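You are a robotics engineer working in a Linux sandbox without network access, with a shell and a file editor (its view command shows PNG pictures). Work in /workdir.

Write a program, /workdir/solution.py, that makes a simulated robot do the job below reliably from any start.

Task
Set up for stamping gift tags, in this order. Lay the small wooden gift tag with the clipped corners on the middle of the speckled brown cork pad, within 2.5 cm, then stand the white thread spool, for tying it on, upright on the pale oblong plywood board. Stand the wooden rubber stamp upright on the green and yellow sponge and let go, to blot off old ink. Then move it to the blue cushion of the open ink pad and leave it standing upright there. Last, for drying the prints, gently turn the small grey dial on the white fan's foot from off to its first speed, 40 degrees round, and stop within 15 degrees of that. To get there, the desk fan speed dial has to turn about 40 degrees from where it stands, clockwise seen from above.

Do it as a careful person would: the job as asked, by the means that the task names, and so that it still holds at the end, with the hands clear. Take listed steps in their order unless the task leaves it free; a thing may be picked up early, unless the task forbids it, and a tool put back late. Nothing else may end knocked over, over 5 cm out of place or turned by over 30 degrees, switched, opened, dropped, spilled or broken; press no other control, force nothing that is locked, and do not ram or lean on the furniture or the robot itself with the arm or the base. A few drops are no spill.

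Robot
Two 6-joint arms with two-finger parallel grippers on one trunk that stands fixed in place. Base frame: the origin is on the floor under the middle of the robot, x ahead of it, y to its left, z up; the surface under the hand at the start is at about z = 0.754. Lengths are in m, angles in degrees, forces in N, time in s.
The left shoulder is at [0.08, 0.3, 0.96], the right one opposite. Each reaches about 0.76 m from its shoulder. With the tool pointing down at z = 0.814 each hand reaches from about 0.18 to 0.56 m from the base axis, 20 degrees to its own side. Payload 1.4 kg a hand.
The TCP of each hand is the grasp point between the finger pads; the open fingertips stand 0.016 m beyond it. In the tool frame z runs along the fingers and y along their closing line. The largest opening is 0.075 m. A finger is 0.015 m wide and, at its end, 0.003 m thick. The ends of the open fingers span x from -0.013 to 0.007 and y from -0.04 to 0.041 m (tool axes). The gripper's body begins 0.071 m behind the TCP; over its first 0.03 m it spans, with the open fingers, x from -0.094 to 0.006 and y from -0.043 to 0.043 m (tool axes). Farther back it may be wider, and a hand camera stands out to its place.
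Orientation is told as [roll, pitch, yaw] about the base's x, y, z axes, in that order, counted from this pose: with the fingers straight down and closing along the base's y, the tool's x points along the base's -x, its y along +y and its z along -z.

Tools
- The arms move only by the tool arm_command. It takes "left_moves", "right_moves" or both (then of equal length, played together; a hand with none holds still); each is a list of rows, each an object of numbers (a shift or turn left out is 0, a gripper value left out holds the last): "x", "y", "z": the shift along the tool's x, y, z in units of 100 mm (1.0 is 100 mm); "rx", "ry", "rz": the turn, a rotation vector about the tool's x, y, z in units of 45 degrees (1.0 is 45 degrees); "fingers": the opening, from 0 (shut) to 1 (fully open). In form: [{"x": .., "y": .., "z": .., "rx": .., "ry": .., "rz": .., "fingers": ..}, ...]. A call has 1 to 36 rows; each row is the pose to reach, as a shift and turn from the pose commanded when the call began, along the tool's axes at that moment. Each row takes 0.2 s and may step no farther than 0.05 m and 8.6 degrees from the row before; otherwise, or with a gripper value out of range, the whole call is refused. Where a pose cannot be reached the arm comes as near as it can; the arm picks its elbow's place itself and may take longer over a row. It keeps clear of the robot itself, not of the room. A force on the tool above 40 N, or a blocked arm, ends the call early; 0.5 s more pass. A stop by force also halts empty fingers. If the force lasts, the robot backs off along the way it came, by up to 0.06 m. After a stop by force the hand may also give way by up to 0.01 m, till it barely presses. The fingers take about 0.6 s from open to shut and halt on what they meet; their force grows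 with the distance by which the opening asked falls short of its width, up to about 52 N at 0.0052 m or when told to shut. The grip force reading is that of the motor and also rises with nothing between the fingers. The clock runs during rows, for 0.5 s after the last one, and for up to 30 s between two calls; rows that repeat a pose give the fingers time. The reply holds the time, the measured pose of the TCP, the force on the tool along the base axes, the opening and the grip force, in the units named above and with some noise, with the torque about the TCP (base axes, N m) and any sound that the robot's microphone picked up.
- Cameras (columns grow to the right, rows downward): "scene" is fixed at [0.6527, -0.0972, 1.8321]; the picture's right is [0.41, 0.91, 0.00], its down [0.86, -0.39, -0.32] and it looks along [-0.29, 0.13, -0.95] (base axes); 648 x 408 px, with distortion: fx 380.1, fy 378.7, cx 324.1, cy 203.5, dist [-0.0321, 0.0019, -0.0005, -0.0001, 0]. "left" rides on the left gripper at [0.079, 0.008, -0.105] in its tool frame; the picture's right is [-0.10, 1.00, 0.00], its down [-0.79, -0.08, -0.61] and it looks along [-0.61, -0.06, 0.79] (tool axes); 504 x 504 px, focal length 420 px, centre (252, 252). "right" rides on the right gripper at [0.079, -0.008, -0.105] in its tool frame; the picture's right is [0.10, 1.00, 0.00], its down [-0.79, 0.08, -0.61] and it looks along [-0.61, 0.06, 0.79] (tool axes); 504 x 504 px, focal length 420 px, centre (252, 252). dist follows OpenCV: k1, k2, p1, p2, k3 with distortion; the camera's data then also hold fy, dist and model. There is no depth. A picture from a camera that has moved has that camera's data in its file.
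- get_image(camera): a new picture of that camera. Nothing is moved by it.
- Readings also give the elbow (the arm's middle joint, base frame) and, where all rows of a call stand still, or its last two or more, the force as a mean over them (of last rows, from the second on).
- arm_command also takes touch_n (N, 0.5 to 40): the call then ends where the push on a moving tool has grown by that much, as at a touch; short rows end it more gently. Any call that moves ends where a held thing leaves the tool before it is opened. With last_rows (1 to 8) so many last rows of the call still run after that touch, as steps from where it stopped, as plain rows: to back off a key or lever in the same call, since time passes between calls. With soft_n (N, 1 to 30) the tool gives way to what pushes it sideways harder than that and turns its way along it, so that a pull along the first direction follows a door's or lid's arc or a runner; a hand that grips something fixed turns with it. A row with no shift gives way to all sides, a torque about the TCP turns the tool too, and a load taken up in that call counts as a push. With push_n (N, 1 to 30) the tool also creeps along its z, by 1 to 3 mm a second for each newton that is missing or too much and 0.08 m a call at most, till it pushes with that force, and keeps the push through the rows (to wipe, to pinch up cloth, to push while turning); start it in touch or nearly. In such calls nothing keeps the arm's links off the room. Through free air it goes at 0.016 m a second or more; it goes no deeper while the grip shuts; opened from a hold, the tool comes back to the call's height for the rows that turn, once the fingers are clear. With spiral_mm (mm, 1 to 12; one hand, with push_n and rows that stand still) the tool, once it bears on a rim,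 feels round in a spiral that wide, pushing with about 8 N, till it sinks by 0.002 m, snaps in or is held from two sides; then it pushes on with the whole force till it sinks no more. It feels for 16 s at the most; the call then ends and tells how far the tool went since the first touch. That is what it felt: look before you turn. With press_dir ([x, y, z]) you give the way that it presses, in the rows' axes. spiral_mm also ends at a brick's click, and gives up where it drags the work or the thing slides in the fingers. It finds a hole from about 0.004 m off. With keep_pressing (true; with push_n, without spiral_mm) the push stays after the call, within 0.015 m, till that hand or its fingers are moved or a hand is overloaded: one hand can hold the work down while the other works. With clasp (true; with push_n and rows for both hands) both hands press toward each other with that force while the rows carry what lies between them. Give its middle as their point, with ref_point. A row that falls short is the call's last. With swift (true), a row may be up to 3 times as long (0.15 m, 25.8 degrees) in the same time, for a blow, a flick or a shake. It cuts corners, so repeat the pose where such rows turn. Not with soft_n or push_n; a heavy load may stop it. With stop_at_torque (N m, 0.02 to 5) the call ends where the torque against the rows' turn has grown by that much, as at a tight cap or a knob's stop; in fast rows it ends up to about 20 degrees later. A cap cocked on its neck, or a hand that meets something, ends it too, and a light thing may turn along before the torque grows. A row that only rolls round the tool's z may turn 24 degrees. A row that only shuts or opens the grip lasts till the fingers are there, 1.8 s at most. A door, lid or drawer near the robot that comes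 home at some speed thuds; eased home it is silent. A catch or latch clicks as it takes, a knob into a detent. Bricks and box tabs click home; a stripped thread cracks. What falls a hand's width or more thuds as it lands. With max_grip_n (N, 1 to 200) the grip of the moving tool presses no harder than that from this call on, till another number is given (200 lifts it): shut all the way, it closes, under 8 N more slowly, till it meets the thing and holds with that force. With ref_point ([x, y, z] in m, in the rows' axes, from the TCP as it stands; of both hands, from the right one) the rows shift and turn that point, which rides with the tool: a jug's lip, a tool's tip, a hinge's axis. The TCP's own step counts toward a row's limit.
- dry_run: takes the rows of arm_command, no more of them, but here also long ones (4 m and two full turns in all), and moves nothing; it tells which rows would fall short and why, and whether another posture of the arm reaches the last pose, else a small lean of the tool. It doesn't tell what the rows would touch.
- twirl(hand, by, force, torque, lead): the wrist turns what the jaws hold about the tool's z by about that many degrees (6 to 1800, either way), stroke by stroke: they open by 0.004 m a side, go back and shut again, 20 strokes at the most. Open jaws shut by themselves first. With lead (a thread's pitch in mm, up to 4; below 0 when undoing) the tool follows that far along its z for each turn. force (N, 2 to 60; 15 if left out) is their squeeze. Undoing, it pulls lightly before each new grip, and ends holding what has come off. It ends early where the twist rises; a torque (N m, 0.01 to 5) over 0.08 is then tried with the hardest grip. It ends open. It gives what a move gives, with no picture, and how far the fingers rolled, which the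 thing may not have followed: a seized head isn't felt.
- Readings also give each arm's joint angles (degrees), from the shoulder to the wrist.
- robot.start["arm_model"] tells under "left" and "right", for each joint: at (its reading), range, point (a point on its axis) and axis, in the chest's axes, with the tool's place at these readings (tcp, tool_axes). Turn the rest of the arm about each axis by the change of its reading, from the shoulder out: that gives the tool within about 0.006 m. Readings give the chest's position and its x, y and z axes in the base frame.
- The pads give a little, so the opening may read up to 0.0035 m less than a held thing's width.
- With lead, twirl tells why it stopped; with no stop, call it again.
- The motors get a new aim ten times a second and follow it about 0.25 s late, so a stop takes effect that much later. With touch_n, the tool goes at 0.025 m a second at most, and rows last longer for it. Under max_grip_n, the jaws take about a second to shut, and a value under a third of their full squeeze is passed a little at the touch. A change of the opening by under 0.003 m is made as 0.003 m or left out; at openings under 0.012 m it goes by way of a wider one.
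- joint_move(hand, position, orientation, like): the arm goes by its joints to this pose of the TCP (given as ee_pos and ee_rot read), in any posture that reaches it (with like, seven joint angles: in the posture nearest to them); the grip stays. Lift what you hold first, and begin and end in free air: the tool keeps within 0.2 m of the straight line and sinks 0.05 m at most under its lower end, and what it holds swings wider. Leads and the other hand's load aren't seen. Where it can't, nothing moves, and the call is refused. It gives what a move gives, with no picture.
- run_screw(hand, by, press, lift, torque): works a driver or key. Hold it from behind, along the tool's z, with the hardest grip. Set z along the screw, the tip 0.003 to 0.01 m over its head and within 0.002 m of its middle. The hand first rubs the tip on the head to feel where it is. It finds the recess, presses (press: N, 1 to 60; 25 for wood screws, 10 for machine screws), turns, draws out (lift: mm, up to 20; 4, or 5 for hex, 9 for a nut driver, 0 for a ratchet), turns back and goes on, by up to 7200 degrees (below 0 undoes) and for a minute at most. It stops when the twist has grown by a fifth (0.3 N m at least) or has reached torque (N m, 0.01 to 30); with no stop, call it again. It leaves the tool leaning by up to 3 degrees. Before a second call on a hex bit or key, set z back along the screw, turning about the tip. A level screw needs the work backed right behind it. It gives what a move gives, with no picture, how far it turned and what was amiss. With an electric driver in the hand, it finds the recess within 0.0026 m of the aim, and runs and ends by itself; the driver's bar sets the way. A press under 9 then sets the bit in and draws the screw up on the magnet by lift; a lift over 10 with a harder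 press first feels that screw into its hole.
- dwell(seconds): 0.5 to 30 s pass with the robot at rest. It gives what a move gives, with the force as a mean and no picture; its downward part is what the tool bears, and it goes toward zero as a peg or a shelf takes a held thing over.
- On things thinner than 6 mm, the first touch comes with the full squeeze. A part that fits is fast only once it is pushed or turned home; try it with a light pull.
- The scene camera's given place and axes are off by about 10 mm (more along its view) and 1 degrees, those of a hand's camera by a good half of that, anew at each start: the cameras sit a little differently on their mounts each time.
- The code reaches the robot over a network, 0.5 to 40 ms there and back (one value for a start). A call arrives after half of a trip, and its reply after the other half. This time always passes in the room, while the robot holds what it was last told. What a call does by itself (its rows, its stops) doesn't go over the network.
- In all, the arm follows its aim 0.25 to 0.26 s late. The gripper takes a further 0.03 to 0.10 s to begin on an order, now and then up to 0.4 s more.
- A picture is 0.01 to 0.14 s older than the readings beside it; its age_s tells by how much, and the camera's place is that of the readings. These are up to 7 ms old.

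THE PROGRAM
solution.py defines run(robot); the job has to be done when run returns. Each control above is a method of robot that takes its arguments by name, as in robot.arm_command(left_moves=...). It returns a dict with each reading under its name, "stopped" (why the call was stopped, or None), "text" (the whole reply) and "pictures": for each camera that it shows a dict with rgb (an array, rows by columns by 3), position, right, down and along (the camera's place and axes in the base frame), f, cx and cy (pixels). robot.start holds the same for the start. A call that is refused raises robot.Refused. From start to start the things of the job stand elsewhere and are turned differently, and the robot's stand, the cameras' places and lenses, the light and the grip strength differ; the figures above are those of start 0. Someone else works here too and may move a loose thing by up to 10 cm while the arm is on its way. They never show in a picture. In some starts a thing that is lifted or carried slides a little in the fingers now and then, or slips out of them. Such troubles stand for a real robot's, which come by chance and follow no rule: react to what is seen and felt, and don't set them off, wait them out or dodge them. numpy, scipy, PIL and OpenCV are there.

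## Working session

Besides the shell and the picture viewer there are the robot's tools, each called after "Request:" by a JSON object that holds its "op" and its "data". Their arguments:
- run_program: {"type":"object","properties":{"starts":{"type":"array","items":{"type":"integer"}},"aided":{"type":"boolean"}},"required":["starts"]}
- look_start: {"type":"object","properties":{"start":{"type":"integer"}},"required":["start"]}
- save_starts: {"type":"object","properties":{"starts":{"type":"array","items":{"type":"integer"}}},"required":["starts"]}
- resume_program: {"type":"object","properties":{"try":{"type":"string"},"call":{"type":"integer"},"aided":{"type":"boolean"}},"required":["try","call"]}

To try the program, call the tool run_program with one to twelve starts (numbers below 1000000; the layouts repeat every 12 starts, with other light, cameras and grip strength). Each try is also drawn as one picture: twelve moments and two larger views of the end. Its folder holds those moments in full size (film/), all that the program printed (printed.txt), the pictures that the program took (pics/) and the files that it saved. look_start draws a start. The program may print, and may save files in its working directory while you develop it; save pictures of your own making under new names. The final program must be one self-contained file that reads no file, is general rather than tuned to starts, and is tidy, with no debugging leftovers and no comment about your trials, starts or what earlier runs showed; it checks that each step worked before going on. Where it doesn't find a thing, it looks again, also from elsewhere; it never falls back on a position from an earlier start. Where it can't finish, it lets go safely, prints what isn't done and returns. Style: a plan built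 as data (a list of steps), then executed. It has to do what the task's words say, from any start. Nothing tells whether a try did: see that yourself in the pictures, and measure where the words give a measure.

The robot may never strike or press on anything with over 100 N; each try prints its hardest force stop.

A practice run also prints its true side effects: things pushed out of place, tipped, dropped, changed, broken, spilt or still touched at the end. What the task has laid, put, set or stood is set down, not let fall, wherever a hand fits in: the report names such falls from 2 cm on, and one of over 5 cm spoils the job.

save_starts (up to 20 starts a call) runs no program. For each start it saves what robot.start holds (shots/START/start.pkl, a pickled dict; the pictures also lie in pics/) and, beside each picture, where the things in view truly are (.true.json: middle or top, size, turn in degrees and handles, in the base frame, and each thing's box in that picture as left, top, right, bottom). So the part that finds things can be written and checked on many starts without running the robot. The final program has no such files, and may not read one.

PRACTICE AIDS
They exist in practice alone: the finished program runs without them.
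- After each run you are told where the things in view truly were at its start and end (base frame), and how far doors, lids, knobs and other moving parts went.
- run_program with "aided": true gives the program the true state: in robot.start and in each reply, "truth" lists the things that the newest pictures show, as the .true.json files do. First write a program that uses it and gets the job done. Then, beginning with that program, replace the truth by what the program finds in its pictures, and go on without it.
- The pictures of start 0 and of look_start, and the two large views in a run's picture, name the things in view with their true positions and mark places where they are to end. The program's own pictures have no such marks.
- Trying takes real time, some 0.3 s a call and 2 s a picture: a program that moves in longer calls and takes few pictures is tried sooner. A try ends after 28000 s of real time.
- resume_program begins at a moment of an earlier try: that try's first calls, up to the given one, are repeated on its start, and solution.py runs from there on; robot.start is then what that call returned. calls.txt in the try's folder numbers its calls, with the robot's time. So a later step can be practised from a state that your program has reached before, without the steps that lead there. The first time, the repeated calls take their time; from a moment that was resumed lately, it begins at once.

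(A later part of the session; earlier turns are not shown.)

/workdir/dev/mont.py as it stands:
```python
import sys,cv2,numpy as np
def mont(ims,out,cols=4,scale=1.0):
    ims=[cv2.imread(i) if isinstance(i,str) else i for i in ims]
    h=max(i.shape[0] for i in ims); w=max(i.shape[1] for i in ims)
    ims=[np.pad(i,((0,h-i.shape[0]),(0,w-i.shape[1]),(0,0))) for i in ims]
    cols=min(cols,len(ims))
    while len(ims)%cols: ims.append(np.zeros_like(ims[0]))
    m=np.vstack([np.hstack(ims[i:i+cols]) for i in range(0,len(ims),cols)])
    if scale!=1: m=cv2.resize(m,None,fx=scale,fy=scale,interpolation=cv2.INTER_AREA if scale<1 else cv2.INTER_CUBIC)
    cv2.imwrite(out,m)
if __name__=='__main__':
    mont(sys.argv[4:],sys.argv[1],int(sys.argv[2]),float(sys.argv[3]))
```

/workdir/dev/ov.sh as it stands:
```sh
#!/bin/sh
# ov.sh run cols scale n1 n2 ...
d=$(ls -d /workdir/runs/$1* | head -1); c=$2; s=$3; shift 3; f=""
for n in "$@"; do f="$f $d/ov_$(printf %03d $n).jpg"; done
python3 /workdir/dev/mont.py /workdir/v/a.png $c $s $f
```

```bash
cd /workdir; cat src/h_job.py; cat mk.sh; cat dev/logger.py
```

```text
# ---------------------------------------------------------------- the job

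@dataclass(frozen=True)
class Carry:
    """Set a thing down, upright, on the middle of another."""
    thing: Thing
    onto: Thing
    within: float           # how far off the middle it may end
    overhang: float         # how far its foot may stick out over the edge

    def __str__(self):
        return f"put the {self.thing.name} on the {self.onto.name}"


@dataclass(frozen=True)
class Turn:
    """Turn the dial clockwise."""
    degrees: float
    beyond: float           # how far past that mark to aim, so that the speed surely engages
    within: float           # how far from that aim it may be seen to stand

    def __str__(self):
        return f"turn the {DIAL.name} by {self.degrees} degrees"


PLAN = [Carry(TAG, CORK, within=0.019, overhang=0.04),
        Carry(SPOOL, BOARD, within=0.035, overhang=-0.005),
        Carry(STAMP, SPONGE, within=0.022, overhang=0.012),
        Carry(STAMP, INK, within=0.02, overhang=0.0),
        Turn(degrees=40, beyond=4, within=7)]
DIAL_TILT, DIAL_SWING, DIAL_OPENING = 68, 15, 0.045


def grips(thing, lying):
    """Tool poses, in a thing's frame, at which the fingers can take it."""
    if thing is TAG:
        poses = np.array([aim([0, 0, 0], azimuth, tilt) for azimuth in (0, 180) for tilt in range(-20, 31, 10)])
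        tips = apply(poses, np.array([[-.008, 0, .016], [.004, 0, .016]]))
        poses[:, :3, 3] = -np.c_[tips[..., :2].mean(axis=1), tips[..., 2].min(axis=1)]
        return poses
    return np.array([aim(thing.hold[0] * UP, azimuth, tilt) for azimuth in range(0, 360, 10)
                     for tilt in range(-120, 121, 5)]) @ frame([0.004, 0, -0.007 * lying])


def overhang(thing, onto, poses):
    """How far the thing's foot sticks out over a support's edge, at poses in the support's frame."""
    corners = apply(poses, slab(*thing.size[:2], 0))
    return (np.abs(corners[..., :2]) - np.array(onto.size[:2]) / 2).max(axis=(-1, -2))


class Job:
    def __init__(self, robot):
        self.troubles = Setback, robot.Refused
        self.world = World(robot.start)
        self.space = Space(self.world)
        self.arms = {hand: Arm(robot, self.world, self.space, hand) for hand in HANDS}
        self.eyes = Eyes(robot, self.world, self.space, self.arms)
        self.dial_off = None

    def nearest(self, thing):
        return min(self.arms.values(), key=lambda arm: norm(self.world.place(thing) - arm.chain.base))

    # ---- carrying

    def holds(self, step):
        """Whether, by what was last seen, the thing stands where the step wants it."""
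        if not {step.thing, step.onto} <= self.world.known:
            return False
        pose = inv(self.world.pose(step.onto)) @ self.world.pose(step.thing)
        log("holds", str(step), pose[:3, 3], pose[2, 2], overhang(step.thing, step.onto, pose))
        return (norm(pose[:2, 3]) < step.within and overhang(step.thing, step.onto, pose) < step.overhang
                and abs(pose[2, 3] - step.onto.size[2]) < 0.006 and pose[2, 2] > np.cos(10 * DEG))

    def goals(self, step):
        """Poses in which the step may leave its thing, and a cost for those that sit askew."""
        support = self.world.pose(step.onto)
        turns = np.array([turn("z", yaw) for yaw in range(0, 360, 10)])
        out = overhang(step.thing, step.onto, turns)
        top = frame(support[:3, 3] + step.onto.size[2] * UP) @ turn("z", heading(support[:, 0]))
        fit = out < step.overhang - 0.007
        return top @ turns[fit], 20 * (out[fit] - out.min()) * bool(step.thing.stances[0].period)

    def rests(self, thing, near):
        """Poses on clear spots of the table at which a thing can be put by, and their costs."""
        spots = np.array([[x, y, self.world.table] for x in np.arange(0.25, 0.56, 0.02) for y in np.arange(-0.3, 0.41, 0.02)])
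        probes = spots[:, None] + lathe((0, 0.012), (0.03, 0.012), (thing.size[0] / 2 + 0.02, 0.012))[::4]
        room = np.minimum(self.space.from_solids(probes, [thing]), self.space.from_clutter(probes) / 2).min(axis=1)
        costs, poses = norm(spots - near, axis=1) + 200 * np.maximum(0, 0.01 - room), []
        for _ in range(5):
            spot, cost = spots[costs.argmin()], costs.min()
            poses += [(frame(spot) @ turn("z", yaw) @ frame(stance.height * UP) @ turn("x", stance.lean), cost)
                      for stance in thing.stances[:2] for yaw in range(0, 360, 20)]
            costs[norm(spots - spot, axis=1) < 0.09] = np.inf
        return np.array([pose for pose, _ in poses]), np.array([cost for _, cost in poses])

    def ways(self, thing, starts, goals, costs):
        """For each pose in `starts`, the best way to take the thing to one of the goals: (cost, arm, grip, goal)."""
        best = [(np.inf, None, None, None)] * len(starts)
        holds = grips(thing, lying=lies(starts).any())
        for arm in self.arms.values():
            here = arm.effort(starts[:, None] @ holds, [thing])
            usable = np.isfinite(here).any(axis=0)
            if usable.any():
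                there = arm.effort(goals[:, None] @ holds[usable], [thing]) + costs[:, None]
                totals = here[:, usable] + there.min(axis=0)
                for index, choice in enumerate(totals.argmin(axis=1)):
                    if totals[index, choice] < best[index][0]:
                        best[index] = totals[index, choice], arm, holds[usable][choice], goals[there[:, choice].argmin()]
        return best

    def choose(self, step):
        """The arm, grip and goal for a step, and whether that goal is just a halt to take the thing anew."""
        thing, start = step.thing, self.world.pose(step.thing)[None]
        goals, costs = self.goals(step)
        for later in PLAN[PLAN.index(step) + 1:]:
            if isinstance(later, Carry) and later.thing is thing and later.onto in self.world.known:
                costs = costs + np.minimum([way[0] for way in self.ways(thing, goals, *self.goals(later))], 10)
        direct = self.ways(thing, start, goals, costs)[0]
        log("choose", direct)
        if direct[0] < 4:
            return *direct[1:], False
        rests, rest_costs = self.rests(thing, start[0, :3, 3])
        halted = self.ways(thing, start, rests, rest_costs + [way[0] for way in self.ways(thing, rests, goals, costs)])[0]
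        log("halted", halted)
        if not np.isfinite(min(direct[0], halted[0])):
            self.eyes.inspect(self.nearest(thing), thing)
            raise Setback(f"no hand can take the {thing.name} to the {step.onto.name}")
        return (*halted[1:], True) if halted[0] + 2 < direct[0] else (*direct[1:], False)

    def close_in(self, arm, thing, work):
        """Hovers over the pose `work()` till a last look leaves it where it is, and gives that pose."""
        for _ in range(4):
            pose = work()
            arm.travel(raised(pose, HOVER), 0.003)
            self.eyes.snap(arm.hand, [thing])
            if thing not in self.world.known and arm.held:
                self.eyes.snap("scene", [thing])
            if thing not in self.world.known:
                break
            if norm((work() - pose)[:3, 3]) < 0.012 and angle_between(work(), pose) < 12:
                return work()
        raise Setback(f"the {thing.name} has been moved")

    def take(self, arm, thing, grip):
        first = self.world.pose(thing) @ grip

        def work():
            spins = np.array([turn("z", spin) for spin in range(0, 360, 180 if thing is TAG else 2)])
            poses = self.world.pose(thing) @ spins @ grip
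            pose = poses[angle_between(poses, first).argmin()]
            if not np.isfinite(arm.effort(pose, [thing], spare=0)):
                raise Setback(f"the {thing.name} now calls for another grip")
            return pose

        pose = self.close_in(arm, thing, work)
        if thing is not TAG:
            arm.settle(pose, 0.002)
        elif self.world.pose(TAG)[2, 2] < np.cos(4 * DEG):
            arm.settle(raised(pose, -0.003), 0.002)
        else:
            if self.world.support(TAG, pose[:3, 3]):
                arm.fingers(TAG.hold[1] + 0.008)
            arm.touch_down(pose)
        log("take", arm, pose)
        if arm.miss(pose) < 0.008:
            arm.fingers(0, thing.hold[2])
        log("shut", arm, pose)
        if not arm.fits(thing):
            arm.shunned.append(pose)
            raise Setback(f"the fingers didn't close on the {thing.name}")
        grip = inv(self.world.pose(thing)) @ arm.pose
        arm.held, arm.grip = thing, grip @ frame([0, apply(inv(grip), thing.hold[0] * UP)[1], 0])
        self.world.known.remove(thing)
        arm.line(raised(arm.pose, HOVER), 0.012)

    def put(self, arm, goal):
        """Sets the held thing down at a pose, lets go and rises."""
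        thing = arm.held
        arm.touch_down(goal @ arm.grip)
        log("put", arm, goal @ arm.grip)
        self.world.expect(thing, goal)
        arm.held = None
        arm.fingers(OPENING)
        arm.line(raised(arm.pose, HOVER + 0.01), 0.012)

    def best_goal(self, arm, goals, costs):
        costs = costs + arm.effort(goals @ arm.grip, spare=0)
        if not np.isfinite(costs.min()):
            raise Setback(f"the {arm.held.name} can't be set down as it is held")
        return goals[costs.argmin()]

    def carry(self, step):
        thing, onto, world = step.thing, step.onto, self.world
        self.eyes.find(onto)
        self.eyes.find(thing)
        arm, grip, goal, halt = self.choose(step)
        if not halt and world.support(thing, world.place(thing)) is not onto:
            self.eyes.inspect(arm, onto, goal @ grip)
        self.eyes.inspect(arm, thing, world.pose(thing) @ grip)
        if self.holds(step):
            return True
        self.eyes.find(onto)
        arm, grip, goal, halt = self.choose(step)
        self.eyes.use(arm)
        self.take(arm, thing, grip)
        if halt:
            arm.travel(raised(goal @ arm.grip, HOVER), 0.003)
        else:
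            def work():
                goals, costs = self.goals(step)
                return self.best_goal(arm, goals, costs + 0.01 * angle_between(goals, goal)) @ arm.grip

            self.eyes.glance(arm, onto, raised(work(), HOVER))
            if onto not in world.known:
                self.eyes.snap("scene", [onto])
            if onto not in world.known:
                raise Setback(f"the {onto.name} has been moved")
            goal = self.close_in(arm, onto, work) @ inv(arm.grip)
        self.put(arm, goal)
        self.eyes.inspect(arm, thing, arm.pose)
        return self.holds(step)

    # ---- turning the dial

    def dial_grip(self, swing, back=0.0):
        """Tool pose that takes the dial from the front: flat enough to pass under the cage, yet clear of the table."""
        dial = self.world.pose(DIAL)[:3, 3]
        azimuth = heading(self.world.place(FOOT) - dial) + swing
        return aim(dial + DIAL.hold[0] * UP, azimuth, DIAL_TILT) @ frame([0.001, 0, -0.013 - back])

    def dial_setting(self):
        """The dial's angle on the fan, clockwise."""
        return heading(self.world.place(FOOT) - self.world.place(DIAL)) - heading(self.world.pose(DIAL)[:, 0])

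    def dial_lack(self, step):
        """Degrees that the dial has yet to turn."""
        return wrapped(step.degrees + step.beyond - (self.dial_setting() - self.dial_off), 180)

    def stroke(self, arm, degrees):
        """Takes the dial, swings the hand clockwise round it, lets go and backs off. Gives how far it swung."""
        world, (_, width, force) = self.world, DIAL.hold
        for back, rise in ((0.045, 0.012), (0.06, 0.02)):
            arm.glide(raised(self.dial_grip(degrees / 2, back), rise), 0.002)
            if DIAL in self.eyes.snap(arm.hand, [DIAL]).seen:
                break
        else:
            raise Setback(f"the {DIAL.name} doesn't show between the fingers")
        pose = self.dial_grip(degrees / 2)
        arm.glide(self.dial_grip(degrees / 2, 0.012), 0.002)
        arm.glide(pose, 0.0015)
        log("at dial", arm, pose)
        if arm.miss(pose) > 0.005:
            raise Setback(f"the hand was held up short of the {DIAL.name}")
        arm.fingers(width - 0.006, force)
        log("shut", arm, pose)
        if abs(arm.gap - width) > 0.004:
            raise Setback(f"the fingers didn't close on the {DIAL.name}")
        centre, start = frame(world.pose(DIAL)[:3, 3]), arm.pose
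        arm.glide(centre @ turn("z", -degrees) @ inv(centre) @ start, 0.003)
        log("swing", arm, centre @ turn("z", -degrees) @ inv(centre) @ start)
        swung = wrapped(heading(start[:, 2]) - heading(arm.pose[:, 2]))
        world.belief.mean[world.belief.slots[DIAL][3]] -= swung * DEG
        world.belief.loosen(DIAL, [0.003, 0.003, 0, 2.5 * DEG, 0, 0, 0])
        world.belief.loosen(FOOT, [0.003, 0.003, 0, 0, 0, 0, 0])
        arm.fingers(DIAL_OPENING)
        arm.line(arm.pose @ frame([0, 0, -0.03]), 0.01)
        return swung

    def turn_dial(self, step):
        """Reads the dial from above and turns it by what is missing; says whether it already stood right."""
        world = self.world
        self.eyes.find(FOOT)
        arm = self.nearest(FOOT)
        if DIAL not in world.known:
            self.eyes.inspect(arm, FOOT)
        if DIAL not in world.known:
            arm.shunned.append(arm.pose)
            raise Setback(f"the {DIAL.name} doesn't show")
        along_bar = self.dial_grip(-wrapped(self.dial_setting(), 180))
        if self.dial_off is None:
            self.eyes.inspect(arm, DIAL, along_bar, looks=2)
            self.dial_off = self.dial_setting()
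        else:
            self.eyes.inspect(arm, DIAL, along_bar, looks=3, enough=lambda: abs(self.dial_lack(step)) < step.within)
        missing = self.dial_lack(step)
        log("dial", missing, self.dial_setting())
        if abs(missing) < step.within:
            return True
        arm.fingers(DIAL_OPENING)
        front = self.dial_grip(DIAL_SWING / 2, 0.1)
        arm.travel(front, 0.003)
        try:
            for left in range(int(np.ceil(abs(missing) / DIAL_SWING)), 0, -1):
                missing -= self.stroke(arm, np.clip(missing / left, -DIAL_SWING - 2, DIAL_SWING + 2))
        finally:
            arm.fingers(DIAL_OPENING)
            arm.line(arm.pose @ frame([0, 0, -0.03]), 0.01)
            arm.line(front)
            arm.fingers(OPENING)
        return False

    # ---- running the plan

    def let_go(self):
        """Leaves both hands empty and open, clear of what they were at."""
        for arm in self.arms.values():
            if arm.held:
                goal = self.best_goal(arm, *self.rests(arm.held, arm.pose[:3, 3]))
                arm.travel(raised(goal @ arm.grip, HOVER), 0.003)
                self.put(arm, goal)
            elif arm.gap < OPENING - 0.003:
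                arm.fingers(OPENING)
                arm.line(raised(arm.pose, HOVER))

    def attempt(self, action, tries=3):
        """Runs an action till it gets through without a setback and doesn't answer False; says whether it did."""
        for _ in range(tries):
            try:
                if action() is not False:
                    return True
            except self.troubles as trouble:
                print(f"Setback: {trouble}.")
        return False

    def work_at(self, step):
        """One go at a step; says whether it is then seen to be done."""
        self.let_go()
        return bool(self.carry(step) if isinstance(step, Carry) else self.turn_dial(step))

    def execute(self, plan):
        """Takes the steps in their order; gives those that aren't done."""
        for index, step in enumerate(plan):
            if not self.attempt(lambda: self.work_at(step), tries=10):
                return plan[index:]
            print(f"Done: {step}.")
        return []

    def lapsed(self, plan):
        """The steps whose result is to last, but doesn't show from above with the hands clear."""
        seen = self.eyes.overview().seen
        lasting = {step.thing: step for step in plan if isinstance(step, Carry)}
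        return [step for step in lasting.values() if step.thing not in seen or not self.holds(step)]


def run(robot):
    job = Job(robot)
    log("job", job)
    job.attempt(job.eyes.survey)
    undone = job.execute(PLAN)
    if not undone:
        job.attempt(lambda: undone.extend(job.execute(job.lapsed(PLAN))))
    job.attempt(job.let_go)
    job.attempt(lambda: job.eyes.use(None))
    for step in undone:
        print(f"Not done: {step}.")
#!/bin/sh
cd /workdir; cat src/[a-h]_*.py dev/logger.py > solution.py; python3 -c "import solution"


# ---- development logging
import pickle, time, traceback
np.set_printoptions(precision=4, suppress=True, linewidth=200)
_S = {"views": [], "n": 0}
_NAMES = {TAG:'plywood gift tag',CORK:'cork pad',BOARD:'plywood base board',SPOOL:'thread spool',SPONGE:'sponge',INK:'ink',STAMP:'rubber stamp',FOOT:'desk fan',DIAL:'desk fan speed dial'}
def _pose(p):
    z=p[:3,2]; tilt=np.degrees(np.arccos(np.clip(-z[2],-1,1))); az=heading(p[:3,1])-90
    tilt*=np.sign(z[0]*np.cos(az*DEG)+z[1]*np.sin(az*DEG)+1e-9)
    return f"({p[0,3]:.3f},{p[1,3]:.3f},{p[2,3]:.3f} az{wrapped(az):.0f} t{tilt:.0f})"
def log(kind, *a):
    if kind == "job": _S["job"] = a[0]; return
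    job = _S["job"]; w = job.world; head = f"[{_S['robot'].n} {time.process_time():.0f}s]"
    if kind == "snap":
        v, wanted = a; T = {t['name']: t for t in _S['robot'].truth or []}; out = ''
        for th in THINGS:
            if th in v.seen:
                p = w.pose(th); t = T.get(_NAMES[th]); c = apply(p, np.array([0,0,th.size[2]/2]))
                out += f" {th.name.split()[-1]}{'*' if th in wanted else ''}{'(lean%.0f/%s)' % (np.degrees(np.arccos(min(1,p[2,2]))), t and t.get('tilt')) if p[2,2]<.997 or (t and t.get('tilt',0)>4) else ''}"
                if t:
                    e = (c - t.get('centre', t.get('top'))) * 1000; out += f":{e[0]:.0f},{e[1]:.0f}"
                    if th is DIAL: out += f" a{-w.belief[th][3]/DEG:.0f}/{t['now']} true{t['centre']} fan{T.get('desk fan',{}).get('centre')}"
            elif th in wanted: out += f" MISSED-{th.name.split()[-1]}{'' if th in w.known else '-gone'}"
        arm = job.arms.get(v.camera)
        if arm and arm.held and _NAMES[arm.held] in T:
            t = T[_NAMES[arm.held]]; p = arm.pose @ inv(arm.grip); e = (np.array(t['centre']) - apply(p, np.array([0,0,arm.held.size[2]/2]))) * 1000
            out += f" HELD true-pred {e.round(0)} tilt {t.get('tilt')} yaw {wrapped(t.get('yaw',0)-heading(p[:,0]),180):.0f}"
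        print(head, v.camera, _pose(job.arms[v.camera].pose) if v.camera != 'scene' else '', out)
        im = v.lens['rgb'][..., ::-1].copy()
        for th in w.known:
            pl = w.placed(v, th)
            if pl[2, 3] > 0.05 and v.shown(apply(pl, th.points)) > 0:
                for q in outline(v, th, pl)[1]: cv2.circle(im, tuple(np.int32(np.clip(q + .5, -1e4, 1e4))), 1 if v.camera!='scene' else 0, (255,255,0) if th in v.seen else (255,0,255), -1)
        cv2.drawContours(im, cv2.findContours(v.hidden, cv2.RETR_LIST, cv2.CHAIN_APPROX_NONE)[0], -1, (0,255,0))
        cv2.putText(im, str(_S['robot'].n), (5, 25), 0, .8, (255,255,255), 2)
        cv2.imwrite(f"ov_{_S['robot'].n:03d}.jpg", im)
        arm = job.arms.get(v.camera)
        _S["views"].append(dict(n=_S['robot'].n, camera=v.camera, lens={k: x for k, x in v.lens.items() if k != 'rgb'}, posture=v.posture, reading=v.reading, gap=v.gap,
            wanted=[t.name for t in wanted], seen=[t.name for t in v.seen], truth=T, before=_S.get('before'), held=arm and arm.held and (arm.held.name, arm.grip)))
    elif kind in ("choose", "halted"):
        c, arm, grip, goal = a[0]
        print(head, kind, round(c, 2), *((arm.hand, 'put', _pose(goal @ grip)) if arm else ()))
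    elif a and isinstance(a[0], Arm):
        arm, p = a
        print(head, kind, _pose(p), 'err', np.round((arm.pose - p)[:3, 3] * 1000, 1), f"{angle_between(arm.pose, p):.1f}deg f", arm.force, 'gap', arm.gap)
    else: print(head, kind, *a)
class _Robot:
    def __init__(s, r): s.r, s.start, s.Refused, s.n, s.truth = r, r.start, r.Refused, 0, None
    def __getattr__(s, name):
        def call(**k):
            reply = getattr(s.r, name)(**k); s.n += 1
            if name == 'get_image':
                s.truth = reply.get('truth'); w = _S['job'].world
                _S['before'] = (w.belief.mean.copy(), w.belief.cov.astype(np.float64), [t.name for t in w.known])
                cv2.imwrite(f"raw_{s.n:03d}.png", reply['pictures'][k['camera']]['rgb'][..., ::-1])
            if reply.get('stopped'): print(f"[{s.n}] STOPPED", reply['stopped'])
            return reply
        return call
_run = run
def run(robot):
    _S["robot"] = _Robot(robot)
    try: _run(_S["robot"])
    finally:
        st = {k: v for k, v in robot.start.items() if k != 'pictures'}
        st['pictures'] = robot.start['pictures']
        pickle.dump((st, _S["views"]), open("log.pkl", "wb"))
        import sys; sys.stdout.flush(); sys.stdout = sys.__stdout__
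_run2 = run
def run(robot):
    import sys
    with open("trace.txt", "w") as f:
        sys.stdout = f
        try: _run2(robot)
        except Exception: traceback.print_exc(file=f); raise
        finally: sys.stdout = sys.__stdout__
    print(*[l for l in open("trace.txt") if not l.startswith(('[', ' '))], sep='')
```

```bash
cd /workdir; cat runs/028_start40/trace.txt | cut -c1-220 | grep -v touch | head -90
```

```text
[3 0s] seek sponge 0.0 0.64 1.0 0.0
[3 0s] seek ink cushion 0.0 0.78 1.0 0.0
[3 1s] seek plywood board 0.0 0.78 1.0 0.0
[3 1s] seek cork pad 0.0 0.76 0.98 0.0
[3 1s] seek gift tag 0.0 0.69 0.98 0.0
[3 2s] seek thread spool 0.0 0.77 0.91 0.0
[3 2s] seek thread spool 0.0 0.55 0.46 0.0
[3 4s] seek rubber stamp 0.0 0.55 0.61 0.0
[3 4s] seek rubber stamp 110 0.49 0.71 0.0
[3 4s] scene   sponge*:14,-13 cushion*:13,-13 board*:15,-12 pad*:14,-15 tag*:15,-13 spool*:14,-16 MISSED-stamp-gone
[5 5s] right (0.263,-0.159,0.952 az35 t-1)  tag:7,-3 MISSED-stamp-gone MISSED-foot-gone
[7 6s] seek rubber stamp 90 0.51 0.44 0.0
[7 6s] right (0.277,-0.060,0.949 az48 t15)  sponge:-4,-3 board:-3,-4 tag:-3,-3 MISSED-stamp-gone MISSED-foot-gone
[9 9s] right (0.343,-0.072,0.948 az39 t37)  cushion:-5,-8 board:-3,-7 tag:-4,-5 MISSED-stamp-gone MISSED-foot-gone
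[11 9s] seek fan's foot 0.0 0.62 0.85 0.0
[11 9s] seek fan's foot 0.0 0.55 0.86 0.0
[11 9s] right (0.416,-0.252,0.953 az8 t38)  MISSED-stamp-gone foot*:4,-4
[14 11s] left (0.297,0.241,0.955 az-16 t-2)  cushion:-5,-1 spool:-4,-1 MISSED-stamp-gone
[16 12s] seek rubber stamp 0.0 0.61 0.69 0.0
[16 12s] left (0.260,0.045,0.950 az-52 t14)  sponge:-5,1 stamp*:-0,-5
[18 12s] left (0.382,0.227,0.949 az-13 t15)  cushion:-7,3 board:-7,4 tag:-6,3
[20 13s] left (0.420,0.267,0.948 az-5 t37)  cushion:-7,4 board:-7,5
[20 13s] choose 0.27 left put (0.381,0.321,0.793 az-44 t10)
[22 13s] left (0.379,0.327,0.837 az-47 t11)  pad*:-6,2
[24 14s] left (0.450,0.127,0.839 az-86 t10)  tag*:-6,3
[24 14s] holds put the gift tag on the cork pad [-0.189   0.1091  0.0009] 0.999999501865777 0.20021511108590695
[24 14s] choose 0.26 left put (0.382,0.321,0.793 az-43 t10)
[26 14s] left (0.449,0.114,0.813 az-90 t10)  tag*:-6,3
[32 14s] take (0.448,0.113,0.775 az-90 t10) err [ 0.2 -0.7  0.8] 0.5deg f [-0.5 -0.5  5.8] gap 0.0751
[33 14s] shut (0.448,0.113,0.775 az-90 t10) err [-3.1 -0.4  0.2] 0.6deg f [ 1.  -0.1  5.6] gap 0.0591
[35 14s] left (0.441,0.115,0.790 az-90 t10)  MISSED-pad HELD true-pred [ 6. -3. -0.] tilt 1 yaw -0
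[35 14s] glance 1.0 0.72
[37 15s] seek cork pad 0.0 0.83 0.68 0
[37 15s] left (0.346,0.278,0.862 az-44 t11)  pad*:-4,5 HELD true-pred [ 4. -5. -0.] tilt 2 yaw -0
[40 15s] left (0.385,0.324,0.828 az-43 t10)  pad*:-3,4 HELD true-pred [ 4. -5. -1.] tilt 1 yaw -0
[46 15s] put (0.385,0.322,0.793 az-43 t10) err [ 1.  -0.1  2.1] 0.1deg f [-0.3  0.8  6.5] gap 0.0591
[50 16s] left (0.366,0.341,0.883 az-47 t10)  cushion:-6,3 board:-7,3 pad*:-6,2 tag*:-7,3 spool:-7,2
[50 16s] holds put the gift tag on the cork pad [0.0003 0.0022 0.0189] 0.9999692037852876 0.005352793999799842
Done: put the gift tag on the cork pad.
[50 16s] choose 0.0 left put (0.564,0.280,0.803 az-112 t-5)
[53 17s] left (0.550,0.326,0.855 az-72 t20)  cushion:-4,5 board*:-6,6 foot
[56 17s] left (0.285,0.289,0.852 az-102 t1)  spool*:-6,2
[56 17s] holds put the thread spool on the plywood board [ 0.0096  0.2822 -0.0003] 0.9999596358986684 0.2513890288629577
[56 18s] choose 0.0 left put (0.565,0.283,0.802 az-111 t-5)
[58 18s] left (0.284,0.296,0.831 az-110 t-5)  spool*:-6,2
[59 18s] take (0.284,0.297,0.793 az-110 t-4) err [ 0.3 -0.3 -1. ] 0.2deg f [0.7 0.2 1.7] gap 0.0751
[60 18s] shut (0.284,0.297,0.793 az-110 t-4) err [-1.7  1.  -2.7] 0.7deg f [-0.9  0.   0.2] gap 0.0254
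[62 18s] left (0.278,0.299,0.822 az-110 t-5)  MISSED-board HELD true-pred [ 6. -2.  1.] tilt 0 yaw 81
[62 19s] glance 0.96 0.68
[65 19s] left (0.568,0.281,0.835 az-112 t-5)  board*:-6,6 HELD true-pred [ 6. -7.  3.] tilt 1 yaw 80
[69 19s] left (0.565,0.284,0.830 az-111 t-5)  board*:-6,6 HELD true-pred [ 6. -7.  2.] tilt 1 yaw 81
[78 19s] put (0.566,0.283,0.799 az-111 t-5) err [-0.5  0.2 -1.7] 0.2deg f [ 0.4 -0.8  3.7] gap 0.0254
[83 20s] left (0.562,0.267,0.859 az-102 t-10)  board*:-6,6 spool*:-6,6
[83 20s] holds put the thread spool on the plywood board [ 0.0004 -0.0005  0.0088] 0.999959013371393 -0.03049866807914339
Done: put the thread spool on the plywood board.
[83 22s] choose 2.02 right put (0.320,0.028,0.854 az121 t0)
[87 22s] right (0.318,0.034,0.868 az122 t1)  sponge*:-5,2
[90 23s] right (0.423,-0.163,0.931 az-63 t0)  stamp*:-2,-6
[90 23s] holds put the rubber stamp on the sponge [-0.1844  0.1648  0.0003] 0.9999485970828192 0.16759917956324555
[90 25s] choose 0.78 right put (0.314,0.034,0.855 az-60 t-15)
[94 25s] right (0.434,-0.192,0.852 az120 t-15)  stamp*:-4,-1
[96 26s] take (0.434,-0.185,0.821 az120 t-15) err [-0.6  0.1 -1.2] 0.3deg f [ 0.6 -1.1  1.6] gap 0.0751
[97 26s] shut (0.434,-0.185,0.821 az120 t-15) err [-0.6  0.2 -2.2] 0.4deg f [-0.7 -0.1  0.3] gap 0.0297
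[99 26s] right (0.429,-0.187,0.843 az119 t-15)  MISSED-sponge HELD true-pred [4. 1. 1.] tilt 1 yaw 0
[99 26s] glance 1.0 0.68
[102 26s] right (0.314,0.015,0.889 az-60 t-15)  sponge*:-6,2 HELD true-pred [ 6. -2. -2.] tilt 2 yaw 1
[105 27s] right (0.314,0.036,0.888 az-60 t-15)  sponge*:-6,2 HELD true-pred [ 6. -3. -2.] tilt 1 yaw 0
[112 27s] put (0.314,0.035,0.852 az-60 t-15) err [ 1.5  1.8 -0.1] 0.8deg f [0.1 0.4 4. ] gap 0.0297
[117 131s] right (0.320,0.026,0.931 az-47 t-10)  sponge*:-6,2 stamp*:-5,1
[117 131s] holds put the rubber stamp on the sponge [-0.0013 -0.0015  0.0356] 0.9997999335451633 -0.015134834849439234
Done: put the rubber stamp on the sponge.
[117 132s] choose 0.09 left put (0.558,0.147,0.831 az-69 t25)
[122 133s] left (0.552,0.170,0.836 az-78 t19)  cushion*:-5,4
[124 133s] left (0.275,0.028,0.923 az3 t20)  sponge*:-4,2 stamp*:-4,2
[124 133s] holds put the rubber stamp on the ink cushion [-0.1054  0.2402  0.0421] 0.9995858976523425 0.24577060328558445
[124 135s] choose 0.09 left put (0.558,0.145,0.830 az-69 t25)
[127 135s] left (0.314,0.032,0.885 az1 t24)  stamp*:-4,2
[129 135s] take (0.317,0.033,0.852 az2 t25) err [0.6 0.5 0. ] 0.3deg f [-0.3  0.1  0.4] gap 0.0745
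[130 135s] shut (0.317,0.033,0.852 az2 t25) err [ 0.7  0.6 -0.5] 0.3deg f [ 0.8 -0.1  1.2] gap 0.03
[132 135s] left (0.315,0.038,0.876 az2 t24)  cushion*:-5,2 HELD true-pred [ 3. -2. -1.] tilt 1 yaw -1
[132 136s] glance 1.0 0.72
[135 136s] left (0.496,0.164,0.865 az-69 t25)  cushion*:-5,1 HELD true-pred [ 4. -3.  2.] tilt 2 yaw -0
[138 136s] left (0.558,0.144,0.864 az-69 t25)  MISSED-cushion HELD true-pred [5. 0. 3.] tilt 1 yaw 0
[143 137s] put (0.558,0.144,0.830 az-69 t25) err [ 0.9 -0.2  4.9] 0.3deg f [-4.8  2.  -0.7] gap 0.03
[148 137s] left (0.545,0.179,0.900 az-68 t20)  cushion*:-5,1 stamp*:-4,1
[148 137s] holds put the rubber stamp on the ink cushion [ 0.0013 -0.0019  0.0134] 0.9991676679031452 -0.010597365064763265
Done: put the rubber stamp on the ink cushion.
[152 138s] seek speed dial 0.0 0.77 1.0 0.0
[152 138s] right (0.505,-0.191,0.903 az-0 t39)  foot*:-1,-2 dial*:-1,-2 a0/0.0 true[0.665, -0.18, 0.807] fan[0.735, -0.18, 0.959]
[154 139s] right (0.541,-0.145,0.937 az-19 t30)  foot*:-0,-3 dial*:1,-2 a-0/0.0 true[0.665, -0.18, 0.807] fan[0.735, -0.18, 0.959]
```

```bash
cd /workdir; cat runs/028_start41/trace.txt | cut -c1-220 | head -120
```

```text
[3 0s] seek sponge 0.0 0.65 1.0 0.0
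[3 1s] seek ink cushion 0.0 0.79 1.0 0.0
[3 1s] seek plywood board 0.0 0.77 1.0 0.0
[3 1s] seek plywood board 0.0 0.38 0.55 0.0
[3 1s] seek cork pad 0.0 0.77 1.0 0.0
[3 1s] seek gift tag 0.0 0.65 0.98 0.0
[3 2s] seek thread spool 0.0 0.72 0.91 0.0
[3 2s] seek thread spool 90 0.49 0.52 0.0
[3 2s] seek thread spool 90 0.48 0.56 0.0
[3 2s] seek thread spool 90 0.47 0.65 0.0
[3 4s] seek rubber stamp 0.0 0.77 0.98 0.0
[3 4s] seek rubber stamp 0.0 0.61 0.48 0.0
[3 4s] seek rubber stamp 0.0 0.53 0.64 0.0
[3 4s] seek rubber stamp 110 0.46 0.48 0.0
[3 4s] scene   sponge*:15,7 cushion*:14,7 board*:14,10 pad*:14,10 tag*:15,8 spool*:14,7 stamp*:15,8
[5 4s] right (0.269,-0.149,0.950 az35 t2)  stamp:20,8 MISSED-foot-gone
[7 4s] right (0.279,-0.055,0.951 az47 t15)  sponge:11,2 board:9,7 tag:11,5 MISSED-foot-gone
[9 4s] right (0.343,-0.074,0.951 az38 t37)  cushion:8,4 board:8,6 pad:8,6 tag:10,5 MISSED-foot-gone
[11 5s] seek fan's foot 0.0 0.53 0.83 0.0
[11 5s] seek fan's foot 0.0 0.51 0.83 0.0
[11 5s] right (0.419,-0.253,0.951 az8 t39)  foot*:16,8
[14 5s] left (0.306,0.235,0.955 az-15 t1)  spool:7,2
[16 5s] left (0.258,0.046,0.949 az-50 t14)  sponge:5,2 stamp:8,4
[18 6s] left (0.385,0.231,0.952 az-12 t15)  board:2,6 tag:5,4
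[20 6s] left (0.421,0.267,0.948 az-5 t38) 
[20 6s] choose 1.27 left put (0.425,0.281,0.793 az45 t30)
[22 6s] left (0.417,0.274,0.835 az48 t20)  pad*:3,6
[24 7s] left (0.443,0.155,0.844 az-89 t29)  tag*:5,2
[24 7s] holds put the gift tag on the cork pad [-0.1411 -0.1455  0.0006] 0.999994382419584 0.1673205048824572
[24 7s] choose 0.98 left put (0.431,0.285,0.793 az45 t10)
[27 7s] left (0.436,0.090,0.809 az-89 t10)  tag*:4,2
[30 7s] touch [11.6  8.9] [0.1 0.7 1.5] [ 0.2 -0.4]
[31 7s] touch [8.9 4.9] [-0.6 -0.2  0.8] [-0.2  0.1]
[32 7s] touch [4.9 1.4] [0.1 0.2 1.9] [-0.6  0.1]
[33 7s] touch [1.4 1.2] [-2.1  2.3  4.6] [-0.6  0.3]
[34 7s] touch [1.2 1. ] [-2.7  1.3  6.4] [-0.5  0.4]
[34 7s] take (0.435,0.089,0.775 az-89 t10) err [-0.5  0.4  1. ] 0.2deg f [-2.7  1.3  6.4] gap 0.075
[35 7s] shut (0.435,0.089,0.775 az-89 t10) err [-0.7  0.3  0.9] 0.1deg f [-2.9  2.2  6.5] gap 0.059
[37 8s] left (0.429,0.093,0.788 az-89 t9)  MISSED-pad HELD true-pred [-4. -2. -0.] tilt 2 yaw -1
[37 8s] glance 1.0 0.64
[40 8s] left (0.391,0.322,0.832 az45 t10)  pad*:4,6 HELD true-pred [-3. -5.  1.] tilt 1 yaw -1
[43 8s] left (0.430,0.285,0.827 az45 t10)  pad*:4,6 HELD true-pred [-3. -4. -1.] tilt 0 yaw 0
[46 9s] touch [11.3  9.1] [-1.5  0.9  0.5] [ 0.6 -0.4]
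[47 9s] touch [9.1 4.4] [-2.2 -0.7  2.2] [-0.2  0.1]
[48 9s] touch [4.4 2.6] [ 0.7 -1.2  2.9] [ 0.6 -0.1]
[49 9s] touch [2.6 2.4] [1.2 0.4 5.4] [ 0.7 -0.1]
[49 9s] put (0.430,0.285,0.793 az45 t10) err [ 0.7 -0.1  2.4] 0.5deg f [1.2 0.4 5.4] gap 0.059
[53 9s] seek gift tag 0.0 0.95 0.7 0.2617993877991494
[53 9s] left (0.426,0.276,0.855 az48 t10)  pad*:8,2 tag*(lean6/0):3,-2
[53 9s] holds put the gift tag on the cork pad [-0.0048 -0.      0.0307] 0.9946055780589604 0.009642902396542113
[53 9s] choose 0.12 left put (0.431,0.286,0.791 az44 t10)
[56 10s] seek gift tag 0.0 0.95 0.51 0.2617993877991494
[56 10s] left (0.431,0.285,0.870 az48 t-0)  pad*:8,3 tag*(lean9/0):4,-1
[56 10s] holds put the gift tag on the cork pad [-0.0029 -0.0002  0.0317] 0.9881634139832682 0.008562826671850689
[56 10s] choose 0.13 left put (0.430,0.286,0.791 az44 t10)
[58 11s] seek gift tag 0.0 0.95 0.6 0.2617993877991494
[58 11s] left (0.431,0.284,0.842 az43 t5)  pad:7,3 tag*(lean8/0):4,0
[60 11s] take (0.430,0.286,0.804 az44 t3) err [ 0.7 -0.2 -3.2] 0.3deg f [-1.2 -0.1  2.3] gap 0.075
[61 11s] shut (0.430,0.286,0.804 az44 t3) err [-0.1 -0.4 -4.3] 0.3deg f [-0.6  0.1  1.1] gap 0.0
Setback: the fingers didn't close on the gift tag.
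[63 11s] choose 0.26 left put (0.426,0.283,0.791 az44 t30)
[65 12s] seek gift tag 0.0 0.93 0.72 0.2617993877991494
[65 12s] seek gift tag 0.0 0.86 0.66 0.2617993877991494
[65 12s] left (0.414,0.269,0.865 az48 t20)  MISSED-pad tag*(lean6/0):-0,-6
[65 12s] holds put the gift tag on the cork pad [-0.0106 -0.0113  0.0338] 0.9953454849903335 0.015460329693658528
[65 12s] choose 0.26 left put (0.426,0.283,0.791 az44 t30)
[68 13s] seek gift tag 0.0 0.93 0.67 0.2617993877991494
[68 13s] seek gift tag 0.0 0.85 0.72 0.2617993877991494
[68 13s] left (0.427,0.269,0.843 az44 t25)  tag*(lean5/0):-2,-5
[69 13s] take (0.425,0.269,0.803 az45 t27) err [-0.1 -0.  -4.9] 0.5deg f [ 0.4 -0.3  1.5] gap 0.075
[70 13s] shut (0.425,0.269,0.803 az45 t27) err [-1.2  3.3 -4.7] 0.9deg f [-1.2 -0.2  1.7] gap 0.0
Setback: the fingers didn't close on the gift tag.
[72 13s] choose 0.81 left put (0.431,0.285,0.791 az64 t10)
[75 14s] left (0.433,0.276,0.871 az26 t0)  MISSED-pad MISSED-tag
[78 15s] left (0.431,0.275,0.869 az67 t1)  pad*:4,7 MISSED-tag
[80 16s] seek gift tag 0.0 0.74 0.44 0
[80 16s] seek gift tag 0.0 0.74 0.49 0.2617993877991494
[80 16s] left (0.396,0.242,0.886 az47 t19)  board:2,4 pad*:4,5 MISSED-tag
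[82 16s] seek gift tag 0.0 0.77 0.45 0
[82 17s] left (0.403,0.273,0.865 az6 t20)  pad*:4,5 MISSED-tag
Setback: the gift tag doesn't show from close by.
[84 17s] seek gift tag 0.0 0.5 0.98 0.0
[84 17s] scene   sponge*:5,2 cushion*:3,3 board*:3,5 pad*:4,5 tag*:3,2 spool*:3,2 stamp*:6,3
[84 18s] choose 0.96 left put (0.432,0.286,0.790 az63 t0)
[87 18s] left (0.436,0.268,0.883 az47 t-0)  board:3,4 pad*:4,4 tag*:3,3
[87 18s] holds put the gift tag on the cork pad [ 0.0027 -0.0138  0.0187] 0.9999177050778908 0.011898512237786714
Done: put the gift tag on the cork pad.
[87 19s] choose 0.05 left put (0.577,0.266,0.799 az-7 t15)
[89 19s] left (0.547,0.273,0.862 az-3 t9)  board*:4,4
[92 20s] left (0.342,0.222,0.847 az76 t10)  pad:5,4 spool*:4,3
[92 20s] holds put the thread spool on the plywood board [ 0.0638  0.2347 -0.    ] 0.9999986970323987 0.20801816266469142
[92 21s] choose 0.06 left put (0.579,0.265,0.800 az-8 t15)
[96 21s] left (0.343,0.240,0.826 az-110 t14)  spool*:4,2
[97 21s] take (0.342,0.237,0.791 az-110 t15) err [-0.7  0.4 -0.7] 0.5deg f [-0.3  0.3  1.3] gap 0.0748
[98 21s] shut (0.342,0.237,0.791 az-110 t15) err [-2.4 -0.7 -2.1] 0.4deg f [-0.9  1.3  0.4] gap 0.0257
[100 21s] left (0.337,0.238,0.817 az-110 t15)  MISSED-board HELD true-pred [-4. -4.  2.] tilt 1 yaw 72
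[100 22s] glance 0.92 0.72
[103 22s] left (0.559,0.263,0.832 az-8 t15)  board*:5,4 HELD true-pred [-3. -5.  2.] tilt 1 yaw 72
[105 22s] left (0.579,0.266,0.831 az-7 t15)  board*:5,4 HELD true-pred [-3. -5.  2.] tilt 1 yaw 71
[109 23s] touch [4.4 4.2] [ 3.7 -1.4  1.1] [-0.7  0.3]
[110 23s] touch [4.2 3.8] [2.8 0.  0.6] [0.2 0.4]
[110 23s] put (0.581,0.265,0.798 az-7 t15) err [0.2 0.4 3.8] 0.2deg f [2.8 0.  0.6] gap 0.0257
[115 23s] left (0.561,0.267,0.855 az-3 t20)  board*:5,4 spool*:5,3
[115 23s] holds put the thread spool on the plywood board [-0.004   0.0002  0.0085] 0.9998684694259902 -0.02862522939845772
Done: put the thread spool on the plywood board.
[115 25s] choose 0.88 right put (0.302,0.007,0.854 az103 t0)
[119 26s] right (0.301,0.008,0.857 az102 t-1)  sponge*:5,2
[121 26s] right (0.364,-0.238,0.894 az54 t-1)  stamp*:6,3
[121 26s] holds put the rubber stamp on the sponge [-0.1523 -0.1954  0.0006] 0.999967511579301 0.1959035607278801
[121 28s] choose 0.84 right put (0.302,0.007,0.854 az103 t0)
[124 29s] right (0.363,-0.233,0.855 az56 t-0)  stamp*:6,3
[125 134s] take (0.364,-0.231,0.820 az57 t0) err [-0.3  0.1  1.4] 0.2deg f [ 0.2 -0.5  2.1] gap 0.075
[126 134s] shut (0.364,-0.231,0.820 az57 t0) err [-2.   0.6 -3. ] 0.7deg f [0.  0.1 0.3] gap 0.0294
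[128 134s] right (0.360,-0.232,0.846 az57 t-2)  MISSED-sponge HELD true-pred [-5. -3.  1.] tilt 2 yaw 0
[128 135s] glance 1.0 0.68
[131 135s] right (0.282,0.007,0.887 az104 t-0)  sponge*:5,2 HELD true-pred [-7.  0. -3.] tilt 3 yaw -0
[133 136s] right (0.301,0.009,0.885 az104 t-0)  sponge*:6,2 HELD true-pred [-8.  0. -4.] tilt 3 yaw -1
[137 136s] touch [9.6 8.7] [-0.1  0.4  0.3] [0.8 1.1]
[138 136s] touch [8.7 4.6] [0.2 0.5 0.8] [ 0.4 -0.1]
[139 136s] touch [4.6 2.5] [-0.5 -0.9  0.7] [ 0.2 -0.3]
```

```bash
cd /workdir; cat runs/028_start40/trace.txt | cut -c1-220 | grep -v touch | tail -n +90; ls runs/028_start40; sh dev/ov.sh 028_start41 3 0.8 53 56 58 75 80 87
```

```text
[154 139s] right (0.541,-0.145,0.937 az-19 t30)  foot*:-0,-3 dial*:1,-2 a-0/0.0 true[0.665, -0.18, 0.807] fan[0.735, -0.18, 0.959]
[157 139s] right (0.541,-0.213,0.938 az11 t30)  foot*:0,-2 dial*:1,-2 a-0/0.0 true[0.665, -0.18, 0.807] fan[0.735, -0.18, 0.959]
[157 139s] dial 44.0 -0.19992778289106278
[163 140s] right (0.611,-0.189,0.833 az7 t67)  dial*:1,-2 a0/0.0 true[0.665, -0.18, 0.807] fan[0.735, -0.18, 0.959]
[166 140s] at dial (0.654,-0.184,0.810 az7 t68) err [ 0.  -0.3  0.7] 0.4deg f [-2.4  0.1  2.3] gap 0.0451
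[167 140s] shut (0.654,-0.184,0.810 az7 t68) err [ 0.1 -0.1  0.6] 0.2deg f [-4.7  0.7  1.6] gap 0.03
[168 140s] swing (0.654,-0.181,0.811 az-7 t68) err [-0.  -0.3  0.2] 1.4deg f [-5.  -2.4  2.7] gap 0.03
[173 140s] right (0.613,-0.190,0.839 az8 t68)  dial*:-1,-3 a13/13.3 true[0.665, -0.18, 0.807] fan[0.735, -0.18, 0.959]
[176 140s] at dial (0.652,-0.184,0.810 az8 t68) err [0.7 0.3 0.9] 0.3deg f [-4.4 -0.4  2.7] gap 0.0451
[177 140s] shut (0.652,-0.184,0.810 az8 t68) err [0.7 0.2 0.3] 0.4deg f [-4.2  0.   2. ] gap 0.0305
[178 140s] swing (0.653,-0.181,0.811 az-7 t68) err [-0.9  0.4  0.1] 0.9deg f [-3.9 -1.2  2. ] gap 0.0302
[183 140s] right (0.611,-0.190,0.841 az8 t68)  dial*:-4,-2 a29/27.7 true[0.665, -0.18, 0.807] fan[0.735, -0.18, 0.959]
[188 140s] at dial (0.649,-0.184,0.811 az8 t68) err [ 0.4 -0.2  0. ] 0.1deg f [-5.1 -0.1  2.5] gap 0.0454
[189 140s] shut (0.649,-0.184,0.811 az8 t68) err [ 0.5 -0.1 -0.2] 0.1deg f [-4.5 -1.1  2.9] gap 0.0302
[191 140s] swing (0.649,-0.181,0.810 az-8 t68) err [-0.3 -0.   0.4] 0.4deg f [-5.1 -1.   3.2] gap 0.0302
[200 141s] right (0.545,-0.090,0.914 az-39 t40)  foot*:-0,-6 dial*:-0,-4 a45/43.8 true[0.665, -0.18, 0.807] fan[0.735, -0.18, 0.959]
[200 141s] dial 0.8014029949791848 42.99866922212975
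Done: turn the speed dial by 40 degrees.
[202 142s] seek thread spool 90 0.82 0.77 0
[202 142s] seek thread spool 0.0 0.76 0.85 0
[202 142s] scene   sponge*:-4,1 cushion*:-5,3 board*:-4,4 pad*:-5,2 tag*:-6,2 spool*:-6,3 stamp*:-4,4
[202 142s] holds put the gift tag on the cork pad [-0.0001  0.0022  0.0186] 0.9999966370655168 0.0051190710227931036
[202 142s] holds put the thread spool on the plywood board [ 0.0224 -0.0187  0.0091] 0.999918911378906 -0.01196263673461486
[202 142s] holds put the rubber stamp on the ink cushion [ 0.0023 -0.0027  0.0145] 0.9992019364761678 -0.009771041603760671
calls.txt
film
film.png
log.pkl
ov_003.jpg
ov_005.jpg
ov_007.jpg
ov_009.jpg
ov_011.jpg
ov_014.jpg
ov_016.jpg
ov_018.jpg
ov_020.jpg
ov_022.jpg
ov_024.jpg
ov_026.jpg
ov_035.jpg
ov_037.jpg
ov_040.jpg
ov_050.jpg
ov_053.jpg
ov_056.jpg
ov_058.jpg
ov_062.jpg
ov_065.jpg
ov_069.jpg
ov_083.jpg
ov_087.jpg
ov_090.jpg
ov_094.jpg
ov_099.jpg
ov_102.jpg
ov_105.jpg
ov_117.jpg
ov_122.jpg
ov_124.jpg
ov_127.jpg
ov_132.jpg
ov_135.jpg
ov_138.jpg
ov_148.jpg
ov_152.jpg
ov_154.jpg
ov_157.jpg
ov_163.jpg
ov_173.jpg
ov_183.jpg
ov_200.jpg
ov_202.jpg
pics
printed.txt
raw_003.png
raw_005.png
raw_007.png
raw_009.png
raw_011.png
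raw_014.png
raw_016.png
raw_018.png
raw_020.png
raw_022.png
raw_024.png
raw_026.png
raw_035.png
raw_037.png
raw_040.png
raw_050.png
raw_053.png
raw_056.png
raw_058.png
raw_062.png
raw_065.png
raw_069.png
raw_083.png
raw_087.png
raw_090.png
raw_094.png
raw_099.png
raw_102.png
raw_105.png
raw_117.png
raw_122.png
raw_124.png
raw_127.png
raw_132.png
raw_135.png
raw_138.png
raw_148.png
raw_152.png
raw_154.png
raw_157.png
raw_163.png
raw_173.png
raw_183.png
raw_200.png
raw_202.png
solution.py
trace.txt
```

View /workdir/v/a.png

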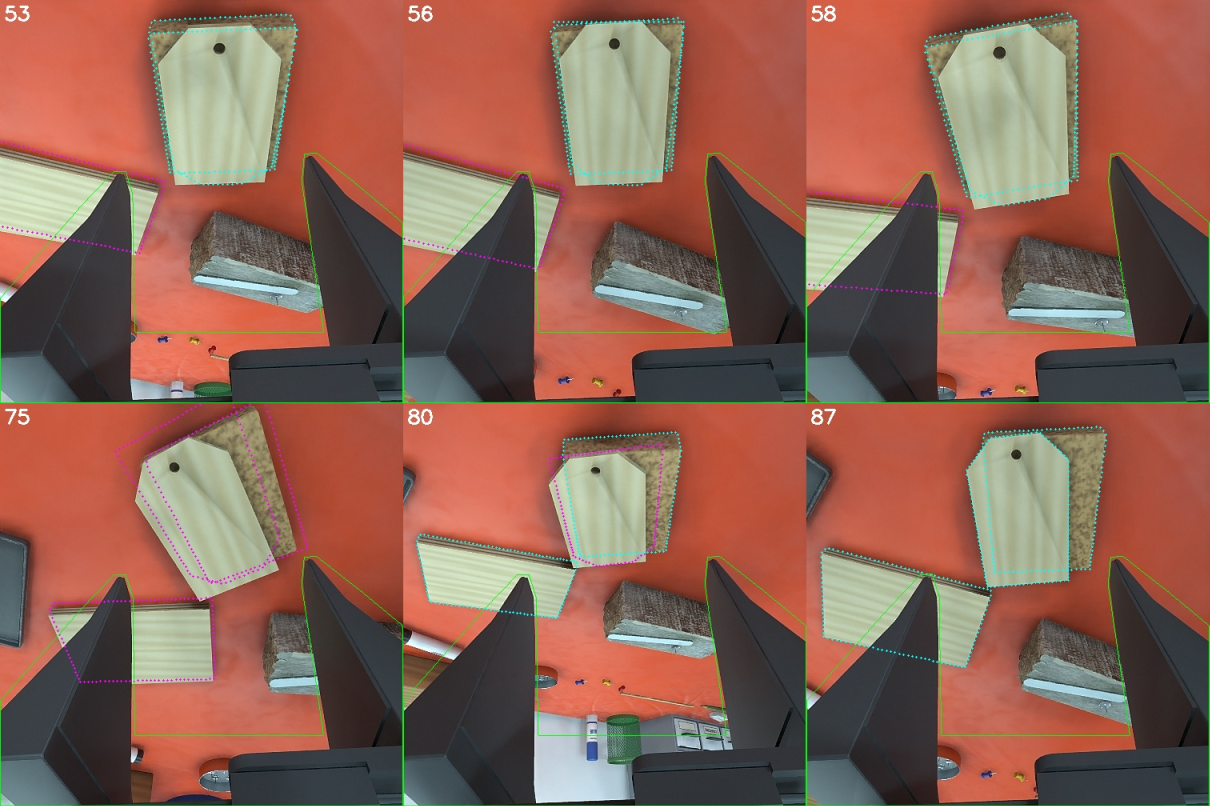

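```bash
cd /workdir; cat dev/s5.py; cat dev/r1.py; sh dev/ov.sh 028_start40 3 0.8 83 117 122 135 138 148
```

```text
from core import *
job,v,e=replay(sys.argv[1],int(sys.argv[2])); w=job.world; th=globals()[sys.argv[3]]
for score,stance,state in w.candidates(v,th,*WORKPLACE)[:8]:
    b=w.belief.copy(); b.reset(th,state,[.05,.05,.0003,1,.005,.005+.05*bool(stance.lean),1e-3])
    print(round(score,2),stance,state[:4].round(3),round(w.measure(v,th,b)[0],2))
t=e['truth'].get(NAMES[th]); print(t and t['centre'])
c=np.int32(v.project(apply(inv(w.eye(v)),np.array(t['centre'])))); h=int(sys.argv[4])
win=np.s_[max(0,c[1]-h):c[1]+h,max(0,c[0]-h):c[0]+h]
ev=np.uint8(w.evidence(v,th)*127+128)
z=480//(2*h)
cv2.imwrite('/workdir/v/a.png',cv2.resize(np.hstack([v.lens['rgb'][win][...,::-1],np.dstack([ev[win]]*3)]),None,fx=z,fy=z,interpolation=0))
from core import *
import core
def show(kind,*a):
    if kind=='seek': print('   ',*a)
core.log=show; core.__dict__['log']=show
lo=int(sys.argv[2])
def each(job,v,e):
    if e['n']>=lo: print(e['n'],e['camera'],'seen',[t.name for t in v.seen],'missed',[n+('' if BY[n] in job.world.known else '-gone') for n in e['wanted'] if BY[n] not in v.seen])
replay(sys.argv[1],int(sys.argv[3]),each=each)
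```

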